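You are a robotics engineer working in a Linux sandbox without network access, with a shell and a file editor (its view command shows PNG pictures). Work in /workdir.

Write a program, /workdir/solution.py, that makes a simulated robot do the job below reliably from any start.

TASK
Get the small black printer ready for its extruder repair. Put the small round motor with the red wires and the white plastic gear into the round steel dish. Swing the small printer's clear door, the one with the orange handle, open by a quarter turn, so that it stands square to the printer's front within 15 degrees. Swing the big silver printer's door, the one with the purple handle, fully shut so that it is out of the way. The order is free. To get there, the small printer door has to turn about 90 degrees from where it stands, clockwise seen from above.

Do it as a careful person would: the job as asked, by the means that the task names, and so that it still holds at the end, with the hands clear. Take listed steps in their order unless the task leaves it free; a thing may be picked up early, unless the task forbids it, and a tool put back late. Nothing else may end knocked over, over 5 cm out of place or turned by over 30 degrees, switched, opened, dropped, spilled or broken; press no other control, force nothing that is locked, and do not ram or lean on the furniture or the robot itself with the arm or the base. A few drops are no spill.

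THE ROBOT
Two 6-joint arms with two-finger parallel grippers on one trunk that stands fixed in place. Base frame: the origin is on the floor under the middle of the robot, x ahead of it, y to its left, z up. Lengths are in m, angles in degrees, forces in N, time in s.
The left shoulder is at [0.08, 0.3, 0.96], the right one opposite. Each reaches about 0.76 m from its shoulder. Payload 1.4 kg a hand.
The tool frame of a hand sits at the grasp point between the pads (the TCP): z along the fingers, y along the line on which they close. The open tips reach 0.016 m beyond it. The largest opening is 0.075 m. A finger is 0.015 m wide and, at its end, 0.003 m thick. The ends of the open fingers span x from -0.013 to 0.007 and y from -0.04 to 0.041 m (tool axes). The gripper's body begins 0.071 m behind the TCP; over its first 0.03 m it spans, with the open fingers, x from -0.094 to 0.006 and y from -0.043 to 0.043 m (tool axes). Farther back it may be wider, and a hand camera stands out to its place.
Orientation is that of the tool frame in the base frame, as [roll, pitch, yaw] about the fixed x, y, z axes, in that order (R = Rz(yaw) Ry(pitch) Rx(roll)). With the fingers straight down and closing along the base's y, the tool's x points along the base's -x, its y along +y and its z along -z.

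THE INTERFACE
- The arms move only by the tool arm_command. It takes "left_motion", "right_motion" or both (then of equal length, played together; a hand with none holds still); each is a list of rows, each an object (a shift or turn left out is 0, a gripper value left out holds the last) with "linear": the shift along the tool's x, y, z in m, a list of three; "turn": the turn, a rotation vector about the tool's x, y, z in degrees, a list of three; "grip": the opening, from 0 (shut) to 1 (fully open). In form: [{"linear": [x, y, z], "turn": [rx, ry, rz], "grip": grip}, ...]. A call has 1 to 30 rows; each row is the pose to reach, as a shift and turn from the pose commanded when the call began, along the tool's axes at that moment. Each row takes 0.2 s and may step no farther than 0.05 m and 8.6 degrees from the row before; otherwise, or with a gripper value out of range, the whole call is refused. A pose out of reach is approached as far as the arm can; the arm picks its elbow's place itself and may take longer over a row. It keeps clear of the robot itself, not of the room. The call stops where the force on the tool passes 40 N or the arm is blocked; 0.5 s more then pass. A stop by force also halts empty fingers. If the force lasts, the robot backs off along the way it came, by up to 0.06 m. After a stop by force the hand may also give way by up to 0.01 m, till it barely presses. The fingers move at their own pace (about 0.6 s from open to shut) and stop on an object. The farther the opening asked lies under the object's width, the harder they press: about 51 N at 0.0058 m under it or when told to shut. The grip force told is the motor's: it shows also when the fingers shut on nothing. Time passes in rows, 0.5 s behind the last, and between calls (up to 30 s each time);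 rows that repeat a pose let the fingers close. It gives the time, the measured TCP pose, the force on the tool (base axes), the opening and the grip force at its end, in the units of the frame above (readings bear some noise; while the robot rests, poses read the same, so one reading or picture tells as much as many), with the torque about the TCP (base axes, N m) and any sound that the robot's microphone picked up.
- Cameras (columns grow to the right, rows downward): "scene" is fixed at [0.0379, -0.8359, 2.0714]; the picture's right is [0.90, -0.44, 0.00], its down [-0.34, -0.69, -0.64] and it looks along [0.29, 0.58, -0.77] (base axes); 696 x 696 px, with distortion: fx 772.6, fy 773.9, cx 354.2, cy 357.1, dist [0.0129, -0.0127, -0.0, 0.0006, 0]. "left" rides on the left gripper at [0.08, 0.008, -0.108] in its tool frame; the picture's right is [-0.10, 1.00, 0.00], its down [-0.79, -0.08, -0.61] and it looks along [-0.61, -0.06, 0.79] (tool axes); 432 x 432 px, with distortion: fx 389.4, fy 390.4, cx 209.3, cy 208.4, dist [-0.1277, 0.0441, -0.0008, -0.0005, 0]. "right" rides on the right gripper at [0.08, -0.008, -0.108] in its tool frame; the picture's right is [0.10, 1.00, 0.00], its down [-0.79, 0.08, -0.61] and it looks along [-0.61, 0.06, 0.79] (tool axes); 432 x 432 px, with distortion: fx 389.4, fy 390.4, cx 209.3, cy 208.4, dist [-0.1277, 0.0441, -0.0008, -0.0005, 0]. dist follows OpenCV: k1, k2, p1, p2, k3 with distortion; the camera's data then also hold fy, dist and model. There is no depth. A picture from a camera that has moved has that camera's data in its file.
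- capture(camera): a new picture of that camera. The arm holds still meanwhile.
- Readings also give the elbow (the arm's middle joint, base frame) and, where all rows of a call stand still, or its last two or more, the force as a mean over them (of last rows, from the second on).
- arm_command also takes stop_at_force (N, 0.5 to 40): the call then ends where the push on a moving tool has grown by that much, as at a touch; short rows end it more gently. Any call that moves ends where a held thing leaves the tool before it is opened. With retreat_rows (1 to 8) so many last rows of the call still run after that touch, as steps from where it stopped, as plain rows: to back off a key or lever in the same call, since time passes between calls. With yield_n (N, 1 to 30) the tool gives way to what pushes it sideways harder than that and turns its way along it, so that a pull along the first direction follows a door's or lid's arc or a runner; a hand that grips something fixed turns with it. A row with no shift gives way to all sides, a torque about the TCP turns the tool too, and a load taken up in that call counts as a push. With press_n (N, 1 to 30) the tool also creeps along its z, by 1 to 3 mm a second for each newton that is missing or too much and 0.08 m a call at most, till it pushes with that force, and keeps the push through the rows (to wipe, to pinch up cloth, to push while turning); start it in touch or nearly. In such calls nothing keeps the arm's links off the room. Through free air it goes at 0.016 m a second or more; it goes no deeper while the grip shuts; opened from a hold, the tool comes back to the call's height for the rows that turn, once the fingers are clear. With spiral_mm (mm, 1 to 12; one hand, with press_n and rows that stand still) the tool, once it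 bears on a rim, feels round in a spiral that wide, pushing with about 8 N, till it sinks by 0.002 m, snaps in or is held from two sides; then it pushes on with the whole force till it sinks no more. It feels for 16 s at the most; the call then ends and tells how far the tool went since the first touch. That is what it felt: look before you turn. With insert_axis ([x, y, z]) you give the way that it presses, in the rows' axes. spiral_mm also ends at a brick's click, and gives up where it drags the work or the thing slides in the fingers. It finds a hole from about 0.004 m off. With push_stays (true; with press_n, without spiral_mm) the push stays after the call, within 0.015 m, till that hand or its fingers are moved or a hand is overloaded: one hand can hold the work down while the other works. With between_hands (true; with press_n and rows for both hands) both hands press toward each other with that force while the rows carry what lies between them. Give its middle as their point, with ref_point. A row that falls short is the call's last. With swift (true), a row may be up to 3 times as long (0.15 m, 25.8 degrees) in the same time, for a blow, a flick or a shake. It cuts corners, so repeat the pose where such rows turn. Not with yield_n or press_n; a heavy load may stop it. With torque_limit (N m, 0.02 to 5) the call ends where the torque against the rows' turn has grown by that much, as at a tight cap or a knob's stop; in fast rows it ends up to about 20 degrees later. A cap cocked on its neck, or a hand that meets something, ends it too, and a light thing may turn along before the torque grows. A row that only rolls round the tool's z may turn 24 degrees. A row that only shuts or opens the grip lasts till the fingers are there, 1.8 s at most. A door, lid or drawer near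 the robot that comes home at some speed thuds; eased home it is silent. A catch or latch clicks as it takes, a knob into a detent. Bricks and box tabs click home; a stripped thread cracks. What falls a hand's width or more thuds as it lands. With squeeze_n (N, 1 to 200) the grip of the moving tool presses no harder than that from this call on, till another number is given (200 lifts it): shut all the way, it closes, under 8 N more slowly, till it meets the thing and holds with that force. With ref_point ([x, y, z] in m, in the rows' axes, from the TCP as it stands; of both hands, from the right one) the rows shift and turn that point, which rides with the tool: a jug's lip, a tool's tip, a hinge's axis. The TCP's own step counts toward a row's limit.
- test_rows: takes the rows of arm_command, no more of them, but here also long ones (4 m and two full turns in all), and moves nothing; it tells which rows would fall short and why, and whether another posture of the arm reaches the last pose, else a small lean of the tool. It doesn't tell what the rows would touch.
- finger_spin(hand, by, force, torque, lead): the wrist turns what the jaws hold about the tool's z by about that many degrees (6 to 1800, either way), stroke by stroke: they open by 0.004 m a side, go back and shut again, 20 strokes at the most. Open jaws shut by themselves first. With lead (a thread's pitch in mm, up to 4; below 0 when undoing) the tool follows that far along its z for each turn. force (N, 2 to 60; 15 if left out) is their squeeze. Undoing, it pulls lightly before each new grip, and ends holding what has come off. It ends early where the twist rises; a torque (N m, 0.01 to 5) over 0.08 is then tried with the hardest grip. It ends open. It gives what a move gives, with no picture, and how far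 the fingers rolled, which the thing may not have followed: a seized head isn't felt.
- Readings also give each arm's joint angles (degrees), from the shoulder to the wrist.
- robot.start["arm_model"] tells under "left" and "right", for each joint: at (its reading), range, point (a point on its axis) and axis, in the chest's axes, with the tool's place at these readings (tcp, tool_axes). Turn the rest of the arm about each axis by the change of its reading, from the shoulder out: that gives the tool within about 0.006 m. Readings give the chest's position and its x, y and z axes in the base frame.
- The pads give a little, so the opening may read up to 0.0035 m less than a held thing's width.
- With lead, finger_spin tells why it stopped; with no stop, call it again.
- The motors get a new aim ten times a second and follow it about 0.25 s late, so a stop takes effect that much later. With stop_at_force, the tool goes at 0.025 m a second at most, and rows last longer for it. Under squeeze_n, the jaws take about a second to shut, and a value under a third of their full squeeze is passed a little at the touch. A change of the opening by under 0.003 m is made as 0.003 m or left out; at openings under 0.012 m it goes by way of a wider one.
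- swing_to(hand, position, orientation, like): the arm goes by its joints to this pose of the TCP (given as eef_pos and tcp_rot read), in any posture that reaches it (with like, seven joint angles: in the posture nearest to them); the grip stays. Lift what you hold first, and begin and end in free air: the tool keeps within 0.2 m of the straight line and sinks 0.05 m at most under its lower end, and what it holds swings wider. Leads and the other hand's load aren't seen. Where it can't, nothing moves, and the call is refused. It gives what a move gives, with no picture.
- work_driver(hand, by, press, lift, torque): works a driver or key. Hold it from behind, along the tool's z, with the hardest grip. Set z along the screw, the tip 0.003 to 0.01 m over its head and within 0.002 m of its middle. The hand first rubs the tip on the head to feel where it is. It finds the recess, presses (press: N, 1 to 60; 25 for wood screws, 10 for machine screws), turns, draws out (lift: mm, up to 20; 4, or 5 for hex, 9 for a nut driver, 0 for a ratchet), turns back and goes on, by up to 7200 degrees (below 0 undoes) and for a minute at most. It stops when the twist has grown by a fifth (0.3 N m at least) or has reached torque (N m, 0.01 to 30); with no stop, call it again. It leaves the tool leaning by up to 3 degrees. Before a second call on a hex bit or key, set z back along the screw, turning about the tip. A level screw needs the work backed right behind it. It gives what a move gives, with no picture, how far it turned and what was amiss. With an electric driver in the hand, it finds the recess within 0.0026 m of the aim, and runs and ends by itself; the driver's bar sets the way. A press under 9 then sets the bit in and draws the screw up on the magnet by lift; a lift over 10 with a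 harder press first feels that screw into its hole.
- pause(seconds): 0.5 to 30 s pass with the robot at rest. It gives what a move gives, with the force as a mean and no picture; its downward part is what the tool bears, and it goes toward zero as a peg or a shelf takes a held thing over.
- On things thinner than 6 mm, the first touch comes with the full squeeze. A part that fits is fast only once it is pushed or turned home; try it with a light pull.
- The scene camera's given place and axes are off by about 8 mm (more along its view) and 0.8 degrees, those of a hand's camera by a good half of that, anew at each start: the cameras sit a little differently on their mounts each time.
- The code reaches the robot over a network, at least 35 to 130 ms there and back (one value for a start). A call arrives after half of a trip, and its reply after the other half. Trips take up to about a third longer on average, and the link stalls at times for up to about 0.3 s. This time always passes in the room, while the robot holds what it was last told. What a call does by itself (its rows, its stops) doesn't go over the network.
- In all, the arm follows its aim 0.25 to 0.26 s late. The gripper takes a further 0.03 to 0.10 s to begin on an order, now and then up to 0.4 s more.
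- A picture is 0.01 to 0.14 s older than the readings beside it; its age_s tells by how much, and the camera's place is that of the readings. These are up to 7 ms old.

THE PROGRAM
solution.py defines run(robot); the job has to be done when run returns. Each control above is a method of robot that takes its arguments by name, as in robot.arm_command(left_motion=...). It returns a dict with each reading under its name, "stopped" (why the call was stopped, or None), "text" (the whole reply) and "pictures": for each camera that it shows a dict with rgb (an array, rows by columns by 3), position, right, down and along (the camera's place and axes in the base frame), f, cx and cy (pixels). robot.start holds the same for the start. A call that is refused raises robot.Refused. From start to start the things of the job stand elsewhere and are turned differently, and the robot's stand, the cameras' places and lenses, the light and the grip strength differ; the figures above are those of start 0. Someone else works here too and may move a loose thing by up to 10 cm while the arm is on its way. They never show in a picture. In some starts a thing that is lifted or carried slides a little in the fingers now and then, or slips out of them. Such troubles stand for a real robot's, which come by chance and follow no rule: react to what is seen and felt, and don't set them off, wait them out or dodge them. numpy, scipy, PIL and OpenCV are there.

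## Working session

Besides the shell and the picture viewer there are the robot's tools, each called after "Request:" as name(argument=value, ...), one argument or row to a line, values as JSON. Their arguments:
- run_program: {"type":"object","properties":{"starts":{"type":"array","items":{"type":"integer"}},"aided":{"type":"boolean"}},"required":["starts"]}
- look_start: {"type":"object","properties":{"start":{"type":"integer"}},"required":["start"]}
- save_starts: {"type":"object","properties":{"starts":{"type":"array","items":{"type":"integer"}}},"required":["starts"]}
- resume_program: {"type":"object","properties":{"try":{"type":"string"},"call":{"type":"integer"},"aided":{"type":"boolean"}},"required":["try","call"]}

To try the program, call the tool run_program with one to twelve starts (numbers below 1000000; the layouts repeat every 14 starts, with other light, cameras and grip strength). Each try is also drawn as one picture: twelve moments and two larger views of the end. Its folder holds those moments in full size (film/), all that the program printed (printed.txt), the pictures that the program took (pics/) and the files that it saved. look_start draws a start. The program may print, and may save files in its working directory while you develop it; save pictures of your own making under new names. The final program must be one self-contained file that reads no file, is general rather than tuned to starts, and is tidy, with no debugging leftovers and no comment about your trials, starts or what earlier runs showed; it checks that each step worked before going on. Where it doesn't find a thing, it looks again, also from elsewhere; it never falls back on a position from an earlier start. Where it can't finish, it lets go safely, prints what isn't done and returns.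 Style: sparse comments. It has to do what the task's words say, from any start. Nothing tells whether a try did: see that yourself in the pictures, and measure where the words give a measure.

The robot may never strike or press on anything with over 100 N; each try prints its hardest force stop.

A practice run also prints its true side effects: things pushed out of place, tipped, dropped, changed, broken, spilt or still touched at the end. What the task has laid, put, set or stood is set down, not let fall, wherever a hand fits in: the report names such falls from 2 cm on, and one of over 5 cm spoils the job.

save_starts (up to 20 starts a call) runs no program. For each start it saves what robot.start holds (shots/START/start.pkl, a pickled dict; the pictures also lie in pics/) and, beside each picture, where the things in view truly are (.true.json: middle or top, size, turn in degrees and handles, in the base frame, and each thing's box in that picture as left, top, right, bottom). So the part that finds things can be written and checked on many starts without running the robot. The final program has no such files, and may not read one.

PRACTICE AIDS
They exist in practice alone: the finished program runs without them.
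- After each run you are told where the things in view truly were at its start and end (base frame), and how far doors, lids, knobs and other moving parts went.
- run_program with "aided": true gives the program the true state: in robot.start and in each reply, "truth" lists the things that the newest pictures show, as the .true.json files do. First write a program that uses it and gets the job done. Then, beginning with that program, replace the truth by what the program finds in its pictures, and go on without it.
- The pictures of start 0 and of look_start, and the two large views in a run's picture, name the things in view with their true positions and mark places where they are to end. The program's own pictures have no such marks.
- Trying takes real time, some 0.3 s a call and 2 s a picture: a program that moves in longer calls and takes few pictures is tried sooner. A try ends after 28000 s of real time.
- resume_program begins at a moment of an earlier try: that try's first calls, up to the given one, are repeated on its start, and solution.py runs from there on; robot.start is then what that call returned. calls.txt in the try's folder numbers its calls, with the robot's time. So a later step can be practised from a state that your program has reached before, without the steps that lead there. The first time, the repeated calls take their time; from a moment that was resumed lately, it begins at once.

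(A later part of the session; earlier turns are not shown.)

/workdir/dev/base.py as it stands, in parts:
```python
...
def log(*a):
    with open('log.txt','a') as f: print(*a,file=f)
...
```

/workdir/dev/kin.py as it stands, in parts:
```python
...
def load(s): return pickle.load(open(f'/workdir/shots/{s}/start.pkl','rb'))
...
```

View /workdir/tmp/a.png

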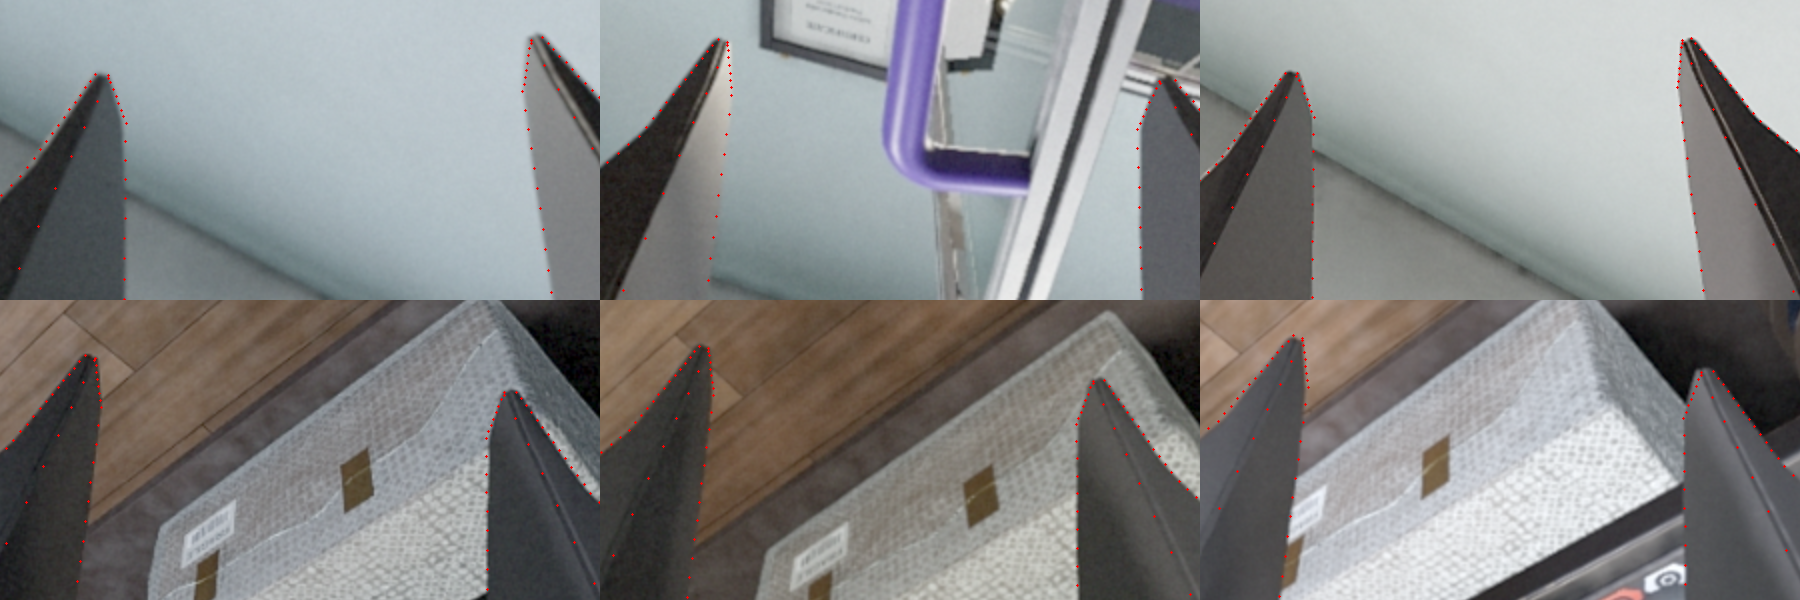

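```bash
cd /workdir
cat > dev/p1_core.py <<'E'
import cv2
import numpy as np
from scipy.ndimage import gaussian_filter, map_coordinates
from scipy.optimize import least_squares, minimize
from scipy.spatial.transform import Rotation

UP = np.array([0.0, 0.0, 1.0])
JOINTS = [0, 1, 3, 4, 5, 6]
FULL_GAP = 0.075
TIP = 0.017
# Edges of one shut finger in the tool frame: its inner face, then its outer side.
FINGER_FACE = np.array([[11.5, 0, -62], [4.7, 0, 15.5], [-7.3, 0, 18.2], [-39.5, 0, -27.2]]) / 1000
FINGER_BACK = np.array([[7.7, 0.8, 11.8], [7.7, 6.3, -15.5], [7.7, 15.7, -37.6]]) / 1000


def unit(v):
    return v / np.linalg.norm(v, axis=-1, keepdims=True)


def spin(degrees):
    return Rotation.from_euler("z", degrees, degrees=True).as_matrix()


def turn(vector):
    return Rotation.from_rotvec(vector, degrees=True).as_matrix()


def heading(v):
    return np.degrees(np.arctan2(v[1], v[0]))


def wrap(degrees):
    return (degrees + 180) % 360 - 180


def aim(yaw, down):
    """Tool axes with the fingers at that heading, dipped by `down`, closing level."""
    return Rotation.from_euler("ZY", [yaw, down + 90], degrees=True).as_matrix()


def resample(corners, step):
    along = np.r_[0, np.cumsum(np.linalg.norm(np.diff(corners, axis=0), axis=1))]
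    at = np.linspace(0, along[-1], int(np.ceil(along[-1] / step)) + 1)
    return np.stack([np.interp(at, along, c) for c in np.transpose(corners)], axis=1)


def sample(image, uv, outside=0.0):
    return map_coordinates(image, [uv[..., 1], uv[..., 0]], order=1, cval=outside)


def climb(score, start, steps, rounds=200):
    """Local maximum of score; steps give the scale of each parameter."""
    start, steps = np.array(start, float), np.array(steps, float)
    simplex = np.vstack([np.zeros(len(start)), np.eye(len(start))])
    found = minimize(lambda x: -score(start + x * steps), simplex[0], method="Nelder-Mead",
                     options={"initial_simplex": simplex, "xatol": 0.03, "fatol": 1e-4, "maxfev": rounds})
    return start + found.x * steps, -found.fun


class Reading:
    def __init__(self, reply, hand):
        self.p = np.array(reply[hand + "_eef_pos"], float)
        self.R = Rotation.from_euler("xyz", reply[hand + "_tcp_rot"], degrees=True).as_matrix()
        self.q = np.array(reply[hand + "_joint angles"], float)[JOINTS]
        self.gap = reply[hand + "_finger_gap"]
        self.force = np.array(reply[hand + "_contact_force"], float)


class Body:
    """Geometry of one arm, with the joint and camera errors that its pictures reveal."""

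    def __init__(self, start, hand):
        model = start["arm_model"][hand]
        axes, origin = np.array(start["chest axes"]).T, np.array(start["chest position"])
        self.rest = np.array(model["at"])[JOINTS]
        self.points = np.array(model["point"])[JOINTS] @ axes.T + origin
        self.axes = unit(np.array(model["axis"])[JOINTS] @ axes.T)
        self.offsets = np.zeros(6)
        self.mount = np.zeros(3)

    def chain(self, q):
        R, t = np.eye(3), np.zeros(3)
        for point, step in zip(self.points, turn(self.axes * (q - self.rest)[:, None])):
            R, t = R @ step, t + R @ (point - step @ point)
        return R, t

    def error(self, q, offsets=None):
        """Rigid motion from the pose that is read to the real one."""
        R0, t0 = self.chain(q)
        R1, t1 = self.chain(q + (self.offsets if offsets is None else offsets))
        return R1 @ R0.T, t1 - R1 @ R0.T @ t0

    def real(self, reading, offsets=None):
        R, t = self.error(reading.q, offsets)
        return R @ reading.p + t, R @ reading.R

    def calibrate(self, views):
        self.fit_mount([v for v in views if v.reading.gap > FULL_GAP - 0.002])
        self.fit_offsets(views)
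        for view in views:
            view.place()

    def fit_mount(self, views):
        """The fingers' outline is the only edge that stays put in all pictures."""
        edges = 0
        for view in views:
            grey = np.log(gaussian_filter(view.rgb.mean(axis=2), 0.7) + 10)
            edges = edges + np.sqrt(np.hypot(*np.gradient(grey)))
        half = np.vstack([resample(FINGER_FACE[1:], 0.0025), resample(FINGER_BACK, 0.002)])
        half[:, 1] += FULL_GAP / 2
        outline, view = np.vstack([half, half * [1, -1, 1]]), views[0]

        def score(image, shift):
            return sample(image, view.pixel((outline - view.eye - shift) @ view.tilt)).mean(axis=-1)

        grid = np.mgrid[-15:16:1.5, -15:16:1.5, -18:19:1.5].reshape(3, -1).T / 1000
        ridges = gaussian_filter(edges, 2) - gaussian_filter(edges, 8)
        rough = grid[np.argmax(score(ridges, grid[:, None]))]
        edges = gaussian_filter(edges, 1)
        self.mount = climb(lambda shift: score(edges, shift), rough, [0.001] * 3)[0]

    def fit_offsets(self, views):
        """Joint offsets that make the sight lines to matched features meet."""
        pairs = [(i, j, *match(views[i], views[j])) for i in range(len(views)) for j in range(i)]
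        pairs = [p for p in pairs if len(p[2]) >= 10]
        if not pairs:
            return
        first, second = (np.concatenate([np.full(len(p[2]), p[k]) for p in pairs]) for k in (0, 1))
        rays_a, rays_b = (np.vstack([p[k] for p in pairs]) for k in (2, 3))
        share = np.concatenate([np.full(len(p[2]), min(1, np.sqrt(40 / len(p[2])))) for p in pairs])
        spread = np.r_[0.4, 0.5, 0.7, 3, 3, 3, np.full(3 * len(views), 0.15)]

        def misses(x):
            poses = [self.real(v.reading, x[:6]) for v in views]
            eyes = np.array([p + R @ (v.eye + self.mount) for v, (p, R) in zip(views, poses)])
            axes = turn(x[6:].reshape(-1, 3)) @ np.array([R @ v.tilt for v, (_, R) in zip(views, poses)])
            a = np.einsum("nij,nj->ni", axes[first], rays_a)
            b = np.einsum("nij,nj->ni", axes[second], rays_b)
            base = eyes[second] - eyes[first]
            across_a, across_b = np.cross(base, a), np.cross(base, b)
            return views[0].f * (across_a * b).sum(1) / np.sqrt((across_a ** 2 + across_b ** 2).sum(1))

        x = np.zeros(len(spread))
        for scale in (8, 4, 2, 1, 0.7, 0.7):
            weight = share / np.sqrt(1 + (misses(x) / scale) ** 2) / max(1, scale)
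            x = least_squares(lambda x: np.r_[weight * misses(x), x / spread], x, max_nfev=3).x
        self.offsets = x[:6]


def match(a, b):
    """Sight lines, in each camera's axes, of the features that two views share."""
    (rays_a, marks_a), (rays_b, marks_b) = a.features(), b.features()
    none = np.zeros((0, 3)), np.zeros((0, 3))
    if min(len(rays_a), len(rays_b)) < 10 or np.linalg.norm(a.c - b.c) < 0.03:
        return none
    found = [(m.queryIdx, m.trainIdx) for m, n in cv2.BFMatcher().knnMatch(marks_a, marks_b, k=2)
             if m.distance < 0.75 * n.distance]
    if len(found) < 10:
        return none
    rays_a, rays_b = rays_a[[i for i, _ in found]], rays_b[[j for _, j in found]]
    normal = unit(np.cross(b.c - a.c, rays_a @ a.R.T))
    keep = np.abs((normal * (rays_b @ b.R.T)).sum(1)) < 0.06
    rays_a, rays_b = rays_a[keep], rays_b[keep]
    if len(rays_a) < 10:
        return none
    inliers = cv2.findEssentialMat(rays_a[:, :2] / rays_a[:, 2:], rays_b[:, :2] / rays_b[:, 2:],
                                   np.eye(3), cv2.RANSAC, 0.999, 1 / a.f)[1]
    return none if inliers is None else (rays_a[inliers.ravel() > 0], rays_b[inliers.ravel() > 0])


class View:
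    """A picture of a hand camera, placed in the base frame."""

    def __init__(self, picture, reading, body):
        self.rgb = np.asarray(picture["rgb"])[..., :3].astype(np.float32)
        self.reading, self.body, self.cache = reading, body, {}
        self.f = picture["f"]
        self.scale = np.array([self.f, picture.get("fy", self.f)])
        self.centre = np.array([picture["cx"], picture["cy"]])
        self.dist = np.array(picture.get("dist", np.zeros(5)), float)
        axes = np.array([picture["right"], picture["down"], picture["along"]]).T
        self.tilt = Rotation.from_matrix(reading.R.T @ axes).as_matrix()
        self.eye = reading.R.T @ (np.array(picture["position"]) - reading.p)
        self.place()

    def place(self):
        p, R = self.body.real(self.reading)
        self.c, self.R = p + R @ (self.eye + self.body.mount), R @ self.tilt
        self.clear = self.free_of_hand()

    def pixel(self, points):
        k1, k2, p1, p2, k3 = self.dist
        xy = np.clip(points[..., :2] / np.maximum(points[..., 2:], 1e-3), -1.2, 1.2)
        x, y = xy[..., 0], xy[..., 1]
        r = x * x + y * y
        bend = np.stack([2 * p1 * x * y + p2 * (r + 2 * x * x), p1 * (r + 2 * y * y) + 2 * p2 * x * y], -1)
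        return (xy * (1 + r * (k1 + r * (k2 + r * k3)))[..., None] + bend) * self.scale + self.centre

    def project(self, points):
        return self.pixel((points - self.c) @ self.R)

    def sight(self, uv):
        K = np.array([[self.scale[0], 0, self.centre[0]], [0, self.scale[1], self.centre[1]], [0, 0, 1]])
        xy = cv2.undistortPoints(np.array(uv, float).reshape(-1, 1, 2), K, self.dist).reshape(-1, 2)
        return unit(np.c_[xy, np.ones(len(xy))])

    def free_of_hand(self):
        hand = np.zeros(self.rgb.shape[:2], np.uint8)
        finger = np.vstack([FINGER_FACE, FINGER_BACK, [[0.01, 0.032, -0.066], [-0.07, 0.03, -0.066]]])
        finger[:, 1] += self.reading.gap / 2
        palm = np.array([[x, y, -0.062] for x in (0.004, -0.09) for y in (-0.055, 0.055)])
        for part in (finger, finger * [1, -1, 1], palm):
            uv = self.pixel((part - self.eye - self.body.mount) @ self.tilt)
            cv2.fillConvexPoly(hand, cv2.convexHull(np.round(uv).astype(np.int32)), 1)
        return 1 - cv2.dilate(hand, np.ones((5, 5))).astype(np.float32)

    def features(self):
        if "features" not in self.cache:
            grey = (255 * (self.rgb.mean(axis=2) / 255) ** 0.6).astype(np.uint8)
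            room = cv2.erode(self.clear, np.ones((11, 11))).astype(np.uint8)
            grey, room = (cv2.resize(a, None, fx=2, fy=2) for a in (grey, room))
            points, marks = cv2.SIFT_create(1500, contrastThreshold=0.015).detectAndCompute(grey, room)
            uv = np.array([p.pt for p in points]).reshape(-1, 2) / 2 - 0.375
            self.cache["features"] = (self.sight(uv) if len(uv) else uv), marks
        return self.cache["features"]
E
cat > dev/off.py <<'E'
import glob,pickle,sys,os,time
for f in sorted(glob.glob('/workdir/dev/p[0-9]_*.py')): exec(compile(open(f).read(),f,'exec'))
np.set_printoptions(precision=1,suppress=True,linewidth=190)
from PIL import Image
def loadviews(d,hand):
    st=pickle.load(open('/workdir/shots/0/start.pkl','rb'))
    B=Body(st,hand); V=[]
    for f in sorted(glob.glob(d+'/cap_[0-9]*.pkl')):
        c=pickle.load(open(f,'rb'))
        if hand in c['pictures']:
            v=View(c['pictures'][hand],Reading(c['read'],hand),B); v.truth={t['name']:t for t in c.get('truth',[])}; v.name=f; V.append(v)
    return B,V
def truth(d):
    import json
    s=int(d.split('start')[1].split('_')[0])%14
    return {t['name']:t for t in json.load(open(f'/workdir/shots/{s}/pics/000_scene.true.json'))['things']}
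E
cat > tmp/c1.py <<'E'
exec(open('/workdir/dev/off.py').read())
assert np.allclose(aim(0,90),np.diag([-1,1,-1]))
for s in (11,7,12,9):
    B,V=loadviews(f'runs/005_start{s}','left')
    for name,sel in (('0-4',range(5)),('0-8',range(9)),('10-13',range(10,14)),('0-5,9-13',[0,1,2,3,4,5,9,10,11,12,13]),('all',range(16))):
        B.offsets[:]=0; B.mount[:]=0
        for v in V: v.place()
        t=time.time(); B.calibrate([V[i] for i in sel]); t=time.time()-t
        e=[Rotation.from_matrix(B.error(V[k].reading.q)[0]).as_rotvec(degrees=True) for k in (6,15)]
        print(s,f'{name:9}',B.offsets,'mount',B.mount*1000,'rot down',e[0],'fwd',e[1],round(t,1))
    B,V=loadviews(f'runs/005_start{s}','right')
    for name,sel in (('R0-3',range(4)),('Rall',range(7))):
        B.offsets[:]=0; B.mount[:]=0
        for v in V: v.place()
        B.calibrate([V[i] for i in sel])
        print(s,f'{name:9}',B.offsets,'mount',B.mount*1000,'fwd',Rotation.from_matrix(B.error(V[6].reading.q)[0]).as_rotvec(degrees=True))
E
python3 tmp/c1.py
```

```text
11 0-4       [ 0.  -0.  -0.2 -3.9 -1.7 -1.6] mount [ 0.6  2.7 -6.3] rot down [-3.  -3.1 -1.7] fwd [ 1.3 -4.2 -1.5] 1.4
11 0-8       [ 0.   0.1  1.1 -4.7 -2.2 -1.9] mount [ 0.5  2.6 -6.2] rot down [-3.3 -2.5 -2. ] fwd [ 1.6 -3.8 -1.9] 2.1
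11 10-13     [-0.   0.1 -0.1 -3.7 -1.8 -1.5] mount [ 1.   2.8 -7.1] rot down [-3.  -2.8 -1.6] fwd [ 1.2 -3.9 -1.6] 1.0
11 0-5,9-13  [ 0.  -0.2 -0.1 -3.4 -2.  -2. ] mount [ 0.6  2.7 -6.5] rot down [-3.2 -2.8 -2.1] fwd [ 1.6 -4.  -1.7] 2.0
11 all       [-0.  -0.2  1.1 -4.4 -2.1 -1.9] mount [ 0.6  2.7 -6.5] rot down [-3.3 -2.5 -2. ] fwd [ 1.7 -3.8 -1.9] 4.1
11 R0-3      [-0.   0.1  0.1 -2.  -1.   0.5] mount [ 1.  -0.1 -4. ] fwd [-0.9 -1.   1. ]
11 Rall      [ 0.   0.3 -0.  -2.1 -1.3  0. ] mount [ 1.  -0.  -3.8] fwd [-1.4 -1.3  1.3]
7 0-4       [-0.  -0.   0.1  0.9 -0.8 -2.7] mount [-4.  -3.   6.2] rot down [-0.2  1.2 -2.7] fwd [ 3.   0.6 -0.5] 1.3
7 0-8       [-0.   1.   1.  -0.9 -1.2 -3.5] mount [-4.1 -3.   6.2] rot down [-0.5  1.5 -3.5] fwd [ 3.9  0.6 -0.8] 1.9
7 10-13     [-0.   0.5  0.2  0.9 -1.3 -2.5] mount [-3.8 -3.   5.9] rot down [-0.3  2.1 -2.5] fwd [ 3.1  1.3 -1. ] 1.0
7 0-5,9-13  [ 0.   0.   1.4 -0.3 -1.3 -3.8] mount [-4.  -2.9  6.1] rot down [-0.6  1.6 -3.8] fwd [ 4.2  0.6 -0.9] 2.3
7 all       [-0.   0.7  1.3 -0.7 -1.1 -3.5] mount [-4.  -3.   6.1] rot down [-0.3  1.7 -3.5] fwd [ 4.   0.8 -0.7] 4.0
7 R0-3      [-0.   0.1  0.  -2.5  0.2 -2. ] mount [-0.8  4.6  0.9] fwd [-3.6 -2.4 -0.1]
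7 Rall      [ 0.   0.1 -0.  -2.4  0.2 -2.1] mount [-0.8  4.7  1.3] fwd [-3.7 -2.5 -0.2]
12 0-4       [-0.   0.  -0.  -0.8 -1.5 -1.5] mount [-5.3 -4.5  5.7] rot down [-1.6 -0.2 -1.5] fwd [ 1.7 -1.  -1.3] 1.4
12 0-8       [-0.   0.2  0.3 -1.4 -1.5 -2.2] mount [-5.4 -4.5  5.9] rot down [-1.7 -0.3 -2.2] fwd [ 2.3 -1.2 -1.2] 1.6
12 10-13     [ 0.  -0.2 -0.2 -1.9 -0.3  3.4] mount [-4.5 -4.2  3.2] rot down [-1.1 -1.9  3.4] fwd [-3.3 -1.8 -0.7] 1.0
12 0-5,9-13  [ 0.  -0.3  0.3 -1.  -1.5 -2.2] mount [-5.2 -4.5  5.4] rot down [-1.7 -0.5 -2.2] fwd [ 2.3 -1.3 -1.2] 1.8
12 all       [ 0.  -0.2  0.3 -1.  -1.5 -2.3] mount [-5.3 -4.5  5.5] rot down [-1.8 -0.4 -2.3] fwd [ 2.4 -1.2 -1.3] 3.4
12 R0-3      [-0.   0.1  0.2 -1.2  1.9 -0.4] mount [-7.9 -6.4  8.4] fwd [-0.9 -0.9 -1.9]
12 Rall      [-0.   0.1  0.3 -1.2  2.  -0.6] mount [-8.  -6.3  9.2] fwd [-1.  -0.9 -2. ]
9 0-4       [-0.   0.1 -0.  -1.6 -0.5  1.5] mount [-1.4 -4.2  3.5] rot down [-1.3 -1.1  1.5] fwd [-1.7 -1.4 -0.7] 1.1
9 0-8       [-0.   0.6  0.8 -2.4 -0.8  1.3] mount [-1.4 -4.2  3.6] rot down [-1.2 -0.5  1.3] fwd [-1.4 -0.8 -0.9] 1.8
9 10-13     [-0.  -0.1 -0.2 -1.3 -0.9  1.9] mount [-1.6 -3.7  3.4] rot down [-1.6 -0.9  1.9] fwd [-2.  -1.4 -1.1] 1.0
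9 0-5,9-13  [ 0.  -0.2  0.5 -1.9 -0.6  1.2] mount [-1.4 -4.1  3.2] rot down [-1.4 -1.1  1.2] fwd [-1.4 -1.5 -0.8] 1.7
9 all       [-0.   0.2  1.  -2.3 -0.8  1.2] mount [-1.4 -4.1  3.3] rot down [-1.3 -0.6  1.2] fwd [-1.3 -1.  -0.9] 3.2
9 R0-3      [0.  0.1 0.1 1.8 0.3 0.8] mount [-0. -3.  8.] fwd [ 2.3  1.5 -0.3]
9 Rall      [-0.   0.1  0.1  1.8  0.2  0.7] mount [-0.  -2.9  8.3] fwd [ 2.2  1.4 -0.2]
```

```bash
cd /workdir
cat > tmp/o1.py <<'E'
exec(open('/workdir/dev/off.py').read())
def ortho(v,c,z,half,res,yaw=0):
    g=np.arange(-half,half,res); X,Y=np.meshgrid(g,-g)
    P=np.stack([X,Y,0*X],-1)@spin(yaw).T+[c[0],c[1],z]
    uv=v.project(P).astype(np.float32)
    return cv2.remap(v.rgb,uv[...,0],uv[...,1],cv2.INTER_CUBIC)
ims=[]
for d,ks in (('runs/003_start0',(8,13)),('runs/005_start7',(6,))):
    B,V=loadviews(d,'left'); B.calibrate(V[:16]); T=truth(d); m=T['small round motor']
    for z in (0.752,0.766):
        row=[]
        for k in ks:
            a=ortho(V[k],m['centre'],z,0.055,0.0002,m['yaw']); a=(255*(np.clip(a,0,255)/255)**0.7).astype(np.uint8).copy()
            for i in range(25,550,50):
                for j in range(25,550,50): cv2.circle(a,(i,j),2 if (i,j)==(275,275) else 1,(0,255,0),-1)
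            ims.append((z,a))
Image.fromarray(np.vstack([np.hstack([a for z,a in ims if z==zz]) for zz in (0.752,0.766)])).save('tmp/a.png')
E
python3 tmp/o1.py
```

```text
(no output)
```

View /workdir/tmp/a.png

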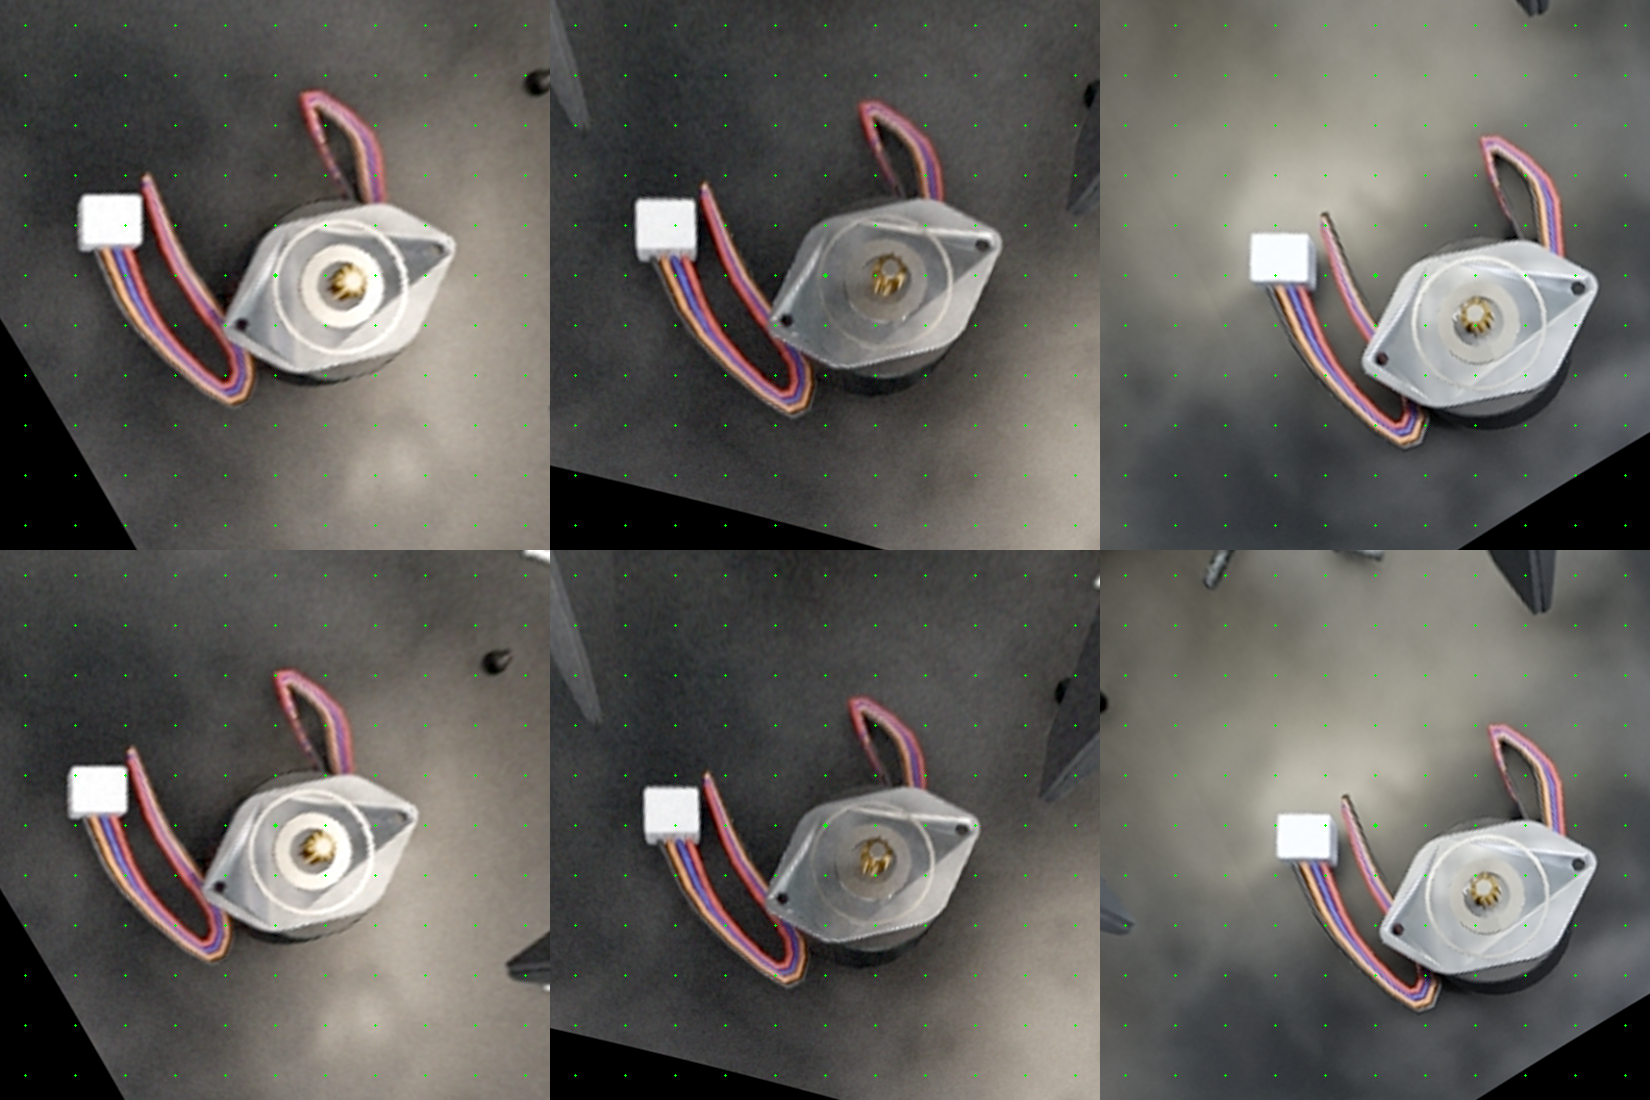

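```bash
cd /workdir
cat > tmp/o2.py <<'E'
exec(open('/workdir/dev/off.py').read())
def ortho(v,c,z,half,res,yaw=0):
    g=np.arange(-half,half,res); X,Y=np.meshgrid(g,-g)
    P=np.stack([X,Y,0*X],-1)@spin(yaw).T+[c[0],c[1],z]
    uv=v.project(P).astype(np.float32)
    return cv2.remap(v.rgb,uv[...,0],uv[...,1],cv2.INTER_CUBIC)
a=np.radians(np.arange(0,360,3)); C=np.stack([np.cos(a),np.sin(a),0*a],1)
ims=[]
for d,n in (('runs/003_start0',16),('runs/005_start11',9),('runs/005_start7',9),('runs/005_start12',9),('runs/005_start9',9)):
    B,V=loadviews(d,'left'); B.calibrate(V[:n]); V=V[:7]; T=truth(d); c=np.array(T['steel parts dish']['centre'])
    for v in V: v.g=np.log(gaussian_filter(v.rgb.mean(2),0.6)+15)
    def sc(x,dr=0.001):
        s=0
        for v in V:
            i,o=(v.project(x[:3]+C*(x[3]+k)) for k in (-dr,dr))
            s+=(np.tanh((sample(v.g,i)-sample(v.g,o))*2)*sample(v.clear,i)*sample(v.clear,o)).mean()
        return s
    best=max((climb(lambda x:sc(x,0.003),[c[0]+dx,c[1]+dy,0.781,0.055],[0.003]*4) for dx in (-.01,0,.01) for dy in (-.01,0,.01)),key=lambda r:r[1])
    x,s=climb(sc,best[0],[0.001]*4,500); print(d,(x[:3]-[c[0],c[1],0.781])*1000,x[3]*1000,s)
    v=max(V,key=lambda v:sample(v.clear,v.project(x[:3]+C*x[3])).mean()-0.1*np.linalg.norm(v.c-x[:3]))
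    for z in (0,-0.03):
        im=ortho(v,x,x[2]+z,0.07,0.0004).clip(0,255).astype(np.uint8).copy()
        for r in (0.04,0.05):
            for p in C[::3]: cv2.circle(im,(int(175+p[0]*r/0.0004),int(175-p[1]*r/0.0004)),0,(255,0,0),-1)
        ims.append(im[:350,:350])
Image.fromarray(np.vstack([np.hstack(ims[0::2]),np.hstack(ims[1::2])])).save('tmp/a.png')
E
python3 tmp/o2.py
```

```text
runs/003_start0 [ 2.2  4.6 -9.8] 56.85333048710741 3.587520122528076
runs/005_start11 [ 15.9  -7.  -13.4] 56.86888416842535 2.6125986576080322
runs/005_start7 [ -3.1  -4.8 -15.2] 57.031992463911564 2.2472305297851562
runs/005_start12 [ 6.6 -4.9 -7.6] 57.27592983433846 2.1302671432495117
runs/005_start9 [  2.9  -3.5 -10. ] 56.93396808216934 2.4762346744537354
```

View /workdir/tmp/a.png

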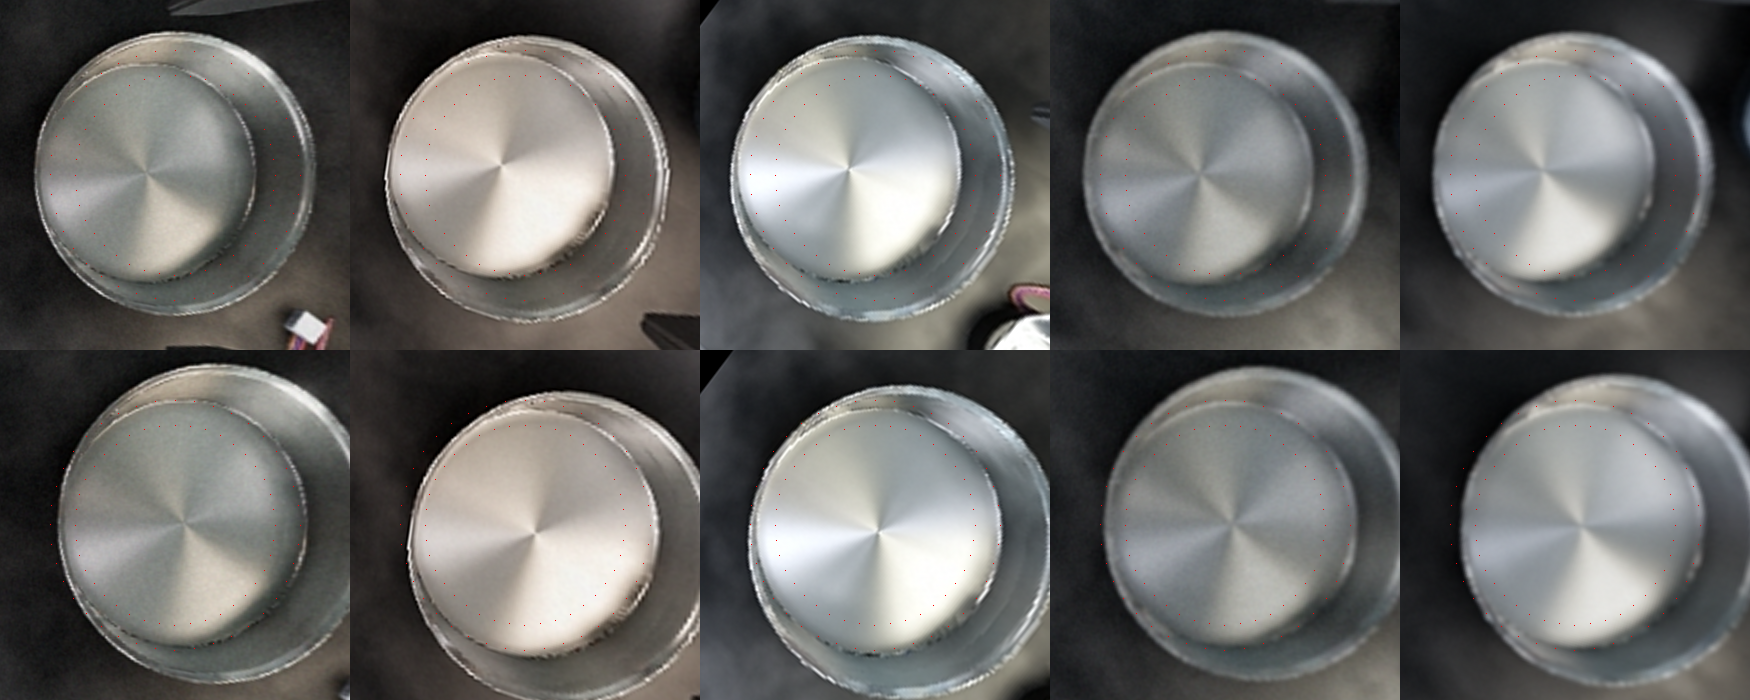

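```bash
cd /workdir
cat > tmp/h1.py <<'E'
exec(open('/workdir/dev/off.py').read())
def orange(v):
    r,g,b=np.moveaxis(gaussian_filter(v.rgb,(0.5,0.5,0)),2,0); return np.clip(np.minimum(r-b,3*(r-g))/(r+25)/0.5,0,1)
def purple(v):
    r,g,b=np.moveaxis(gaussian_filter(v.rgb,(0.5,0.5,0)),2,0); return np.clip(np.minimum(b-g,6*(r-g)+0.3*b)/(b+25)/0.35,0,1)
def loop(H,leg,r):
    a=np.radians(np.linspace(0,90,5)); top=np.vstack([np.c_[-r+r*np.cos(a),0*a,H/2-r+r*np.sin(a)],[[-leg,0,H/2]]])
    return resample(np.vstack([(top*[1,1,-1])[::-1],top]),0.002)
def sc(v,P,rho):
    t=np.gradient(P,axis=0); n=unit(np.cross(t,P-v.c)); s=0
    for sg in (-1,1):
        i,o=v.project(P+sg*n*(rho-0.0012)),v.project(P+sg*n*(rho+0.0012))
        s+=((sample(v.E,i)-sample(v.E,o))*sample(v.clear,i)*sample(v.clear,o)).mean()/2
    return s
ims=[]
for s in (11,7,12,9):
  for hand,name,ev,ks,yaw,x0 in (('left','small printer door',orange,(12,13,14,15),-135,(0.095,0.03,0.01,0.005)),('right','big printer door',purple,(3,4,5,6),-65,(0.11,0.04,0.012,0.006))):
    d=f'runs/005_start{s}'; B,V=loadviews(d,hand); B.calibrate(V[:16]); h=np.array(truth(d)[name]['handles'][0]); V=[V[k] for k in ks]
    for v in V:
        v.E=ev(v); v.dp=B.real(v.reading)[0]-v.reading.p; v.c=v.c-v.dp
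    def f(x):
        P=loop(x[0],x0[1]*0.8,x[1])@spin(x[3]).T
        return np.mean([sc(v,P+h+x[4+3*k:7+3*k],x[2]) for k,v in enumerate(V)])
    offs=[]
    for v in V:
        P=loop(x0[0],x0[1]*0.8,x0[2])@spin(yaw).T
        offs+=list(max((climb(lambda o:sc(v,P+h+o,x0[3]),[0,a,b],[0.003]*3) for a in (-.008,0,.008) for b in (-.008,0,.008)),key=lambda r:r[1])[0])
    def g(x):
        P=loop(x[0],x0[1]*0.8,x[1])@spin(x[3]).T
        return np.mean([sc(v,P+h+x[4:7],x[2]) for k,v in enumerate(V[1:])])
    x=[x0[0],x0[2],x0[3],yaw]+offs[6:9]
    for _ in range(3): x,val=climb(g,x,[0.004,0.002,0.001,5,.002,.002,.002],600)
    print(s,hand,'H,r,rho',x[:3]*1000,'yaw',round(x[3],1),'off',x[4:]*1000,'dp',V[2].dp*1000,round(val,2),'single',np.array(offs)*1000)
    if s in (11,9):
      for v in V[1:3]:
        a=v.rgb.astype(np.uint8).copy()
        for u in v.project(loop(x[0],x0[1],x[1])@spin(x[3]).T+h+x[4:])[::2]: cv2.circle(a,tuple(np.round(u).astype(int)),0,(0,255,0),-1)
        ims.append(np.vstack([a[:300,100:320],np.dstack([v.E*255]*3).astype(np.uint8)[:300,100:320]]))
Image.fromarray(np.hstack(ims)).save('tmp/a.png')
E
python3 tmp/h1.py
```

```text
11 left H,r,rho [94.6 11.4  5.3] yaw -131.0 off [35.8 -4.1 -8.1] dp [-2.8 -4.3 13. ] 0.54 single [ -0.7   3.2 -17.5  36.8  -4.4 -13.8  36.9  -3.7  -7.6  17.7  -0.5  -0.4]
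11 right H,r,rho [99.6 15.5  5.3] yaw -42.2 off [ 3.5 -0.1 -4.1] dp [-0.8  2.   1.5] 0.36 single [ 9.3 14.  -4.8  5.8 11.4 -5.3 11.4  6.1  5.9 14.5  5.4 -3.2]
7 left H,r,rho [96.3 11.4  5. ] yaw -129.2 off [15.2 -2.9 15.4] dp [ -3.6   0.6 -14.6] 0.61 single [38.8 -5.9  3.4 24.4 -3.6  6.3 15.8 -2.8 15.5 10.7 -2.1 14.4]
7 right H,r,rho [111.6  11.5   5.6] yaw -64.2 off [13.9  4.3 17.1] dp [ 1.8 -3.1  3.7] 0.28 single [-1.3  7.4 -4.   9.4 12.  -2.6 10.4  4.  15.1 12.6  3.1 -1.6]
12 left H,r,rho [91.8 13.4  5. ] yaw -139.1 off [14.5 -5.3  4.3] dp [-1.  -2.7  4.4] 0.39 single [-42.9 -14.6   1.8  32.2  -8.1   1.3  22.6  -5.2   8.2  22.6  -9.6   7.5]
12 right H,r,rho [110.5  12.2   5.7] yaw -64.5 off [ 3.8 -0.5 -2.1] dp [ 2.8 -5.5  0.4] 0.68 single [ 2.2 -5.8  1.9  3.9 -0.8  2.5  3.6 -0.7 -2.6  2.8 -0.9 -2.4]
9 left H,r,rho [89.8 11.8  4.7] yaw -132.1 off [13.6 -0.6 -9.8] dp [-3.1 -2.8  1.3] 0.7 single [ -0.5  -1.   -5.1  35.2  -2.3  -7.2  32.8  -2.8  -0.2   7.9  -0.1 -15.7]
9 right H,r,rho [113.3  10.9   6. ] yaw -54.5 off [12.6 -0.7 12.2] dp [-2.1  3.5 -2.3] 0.36 single [-0.9 -5.5  2.9 -1.  -5.2  2.9  2.7 -6.6  8.4 -2.2  0.2  6. ]
```

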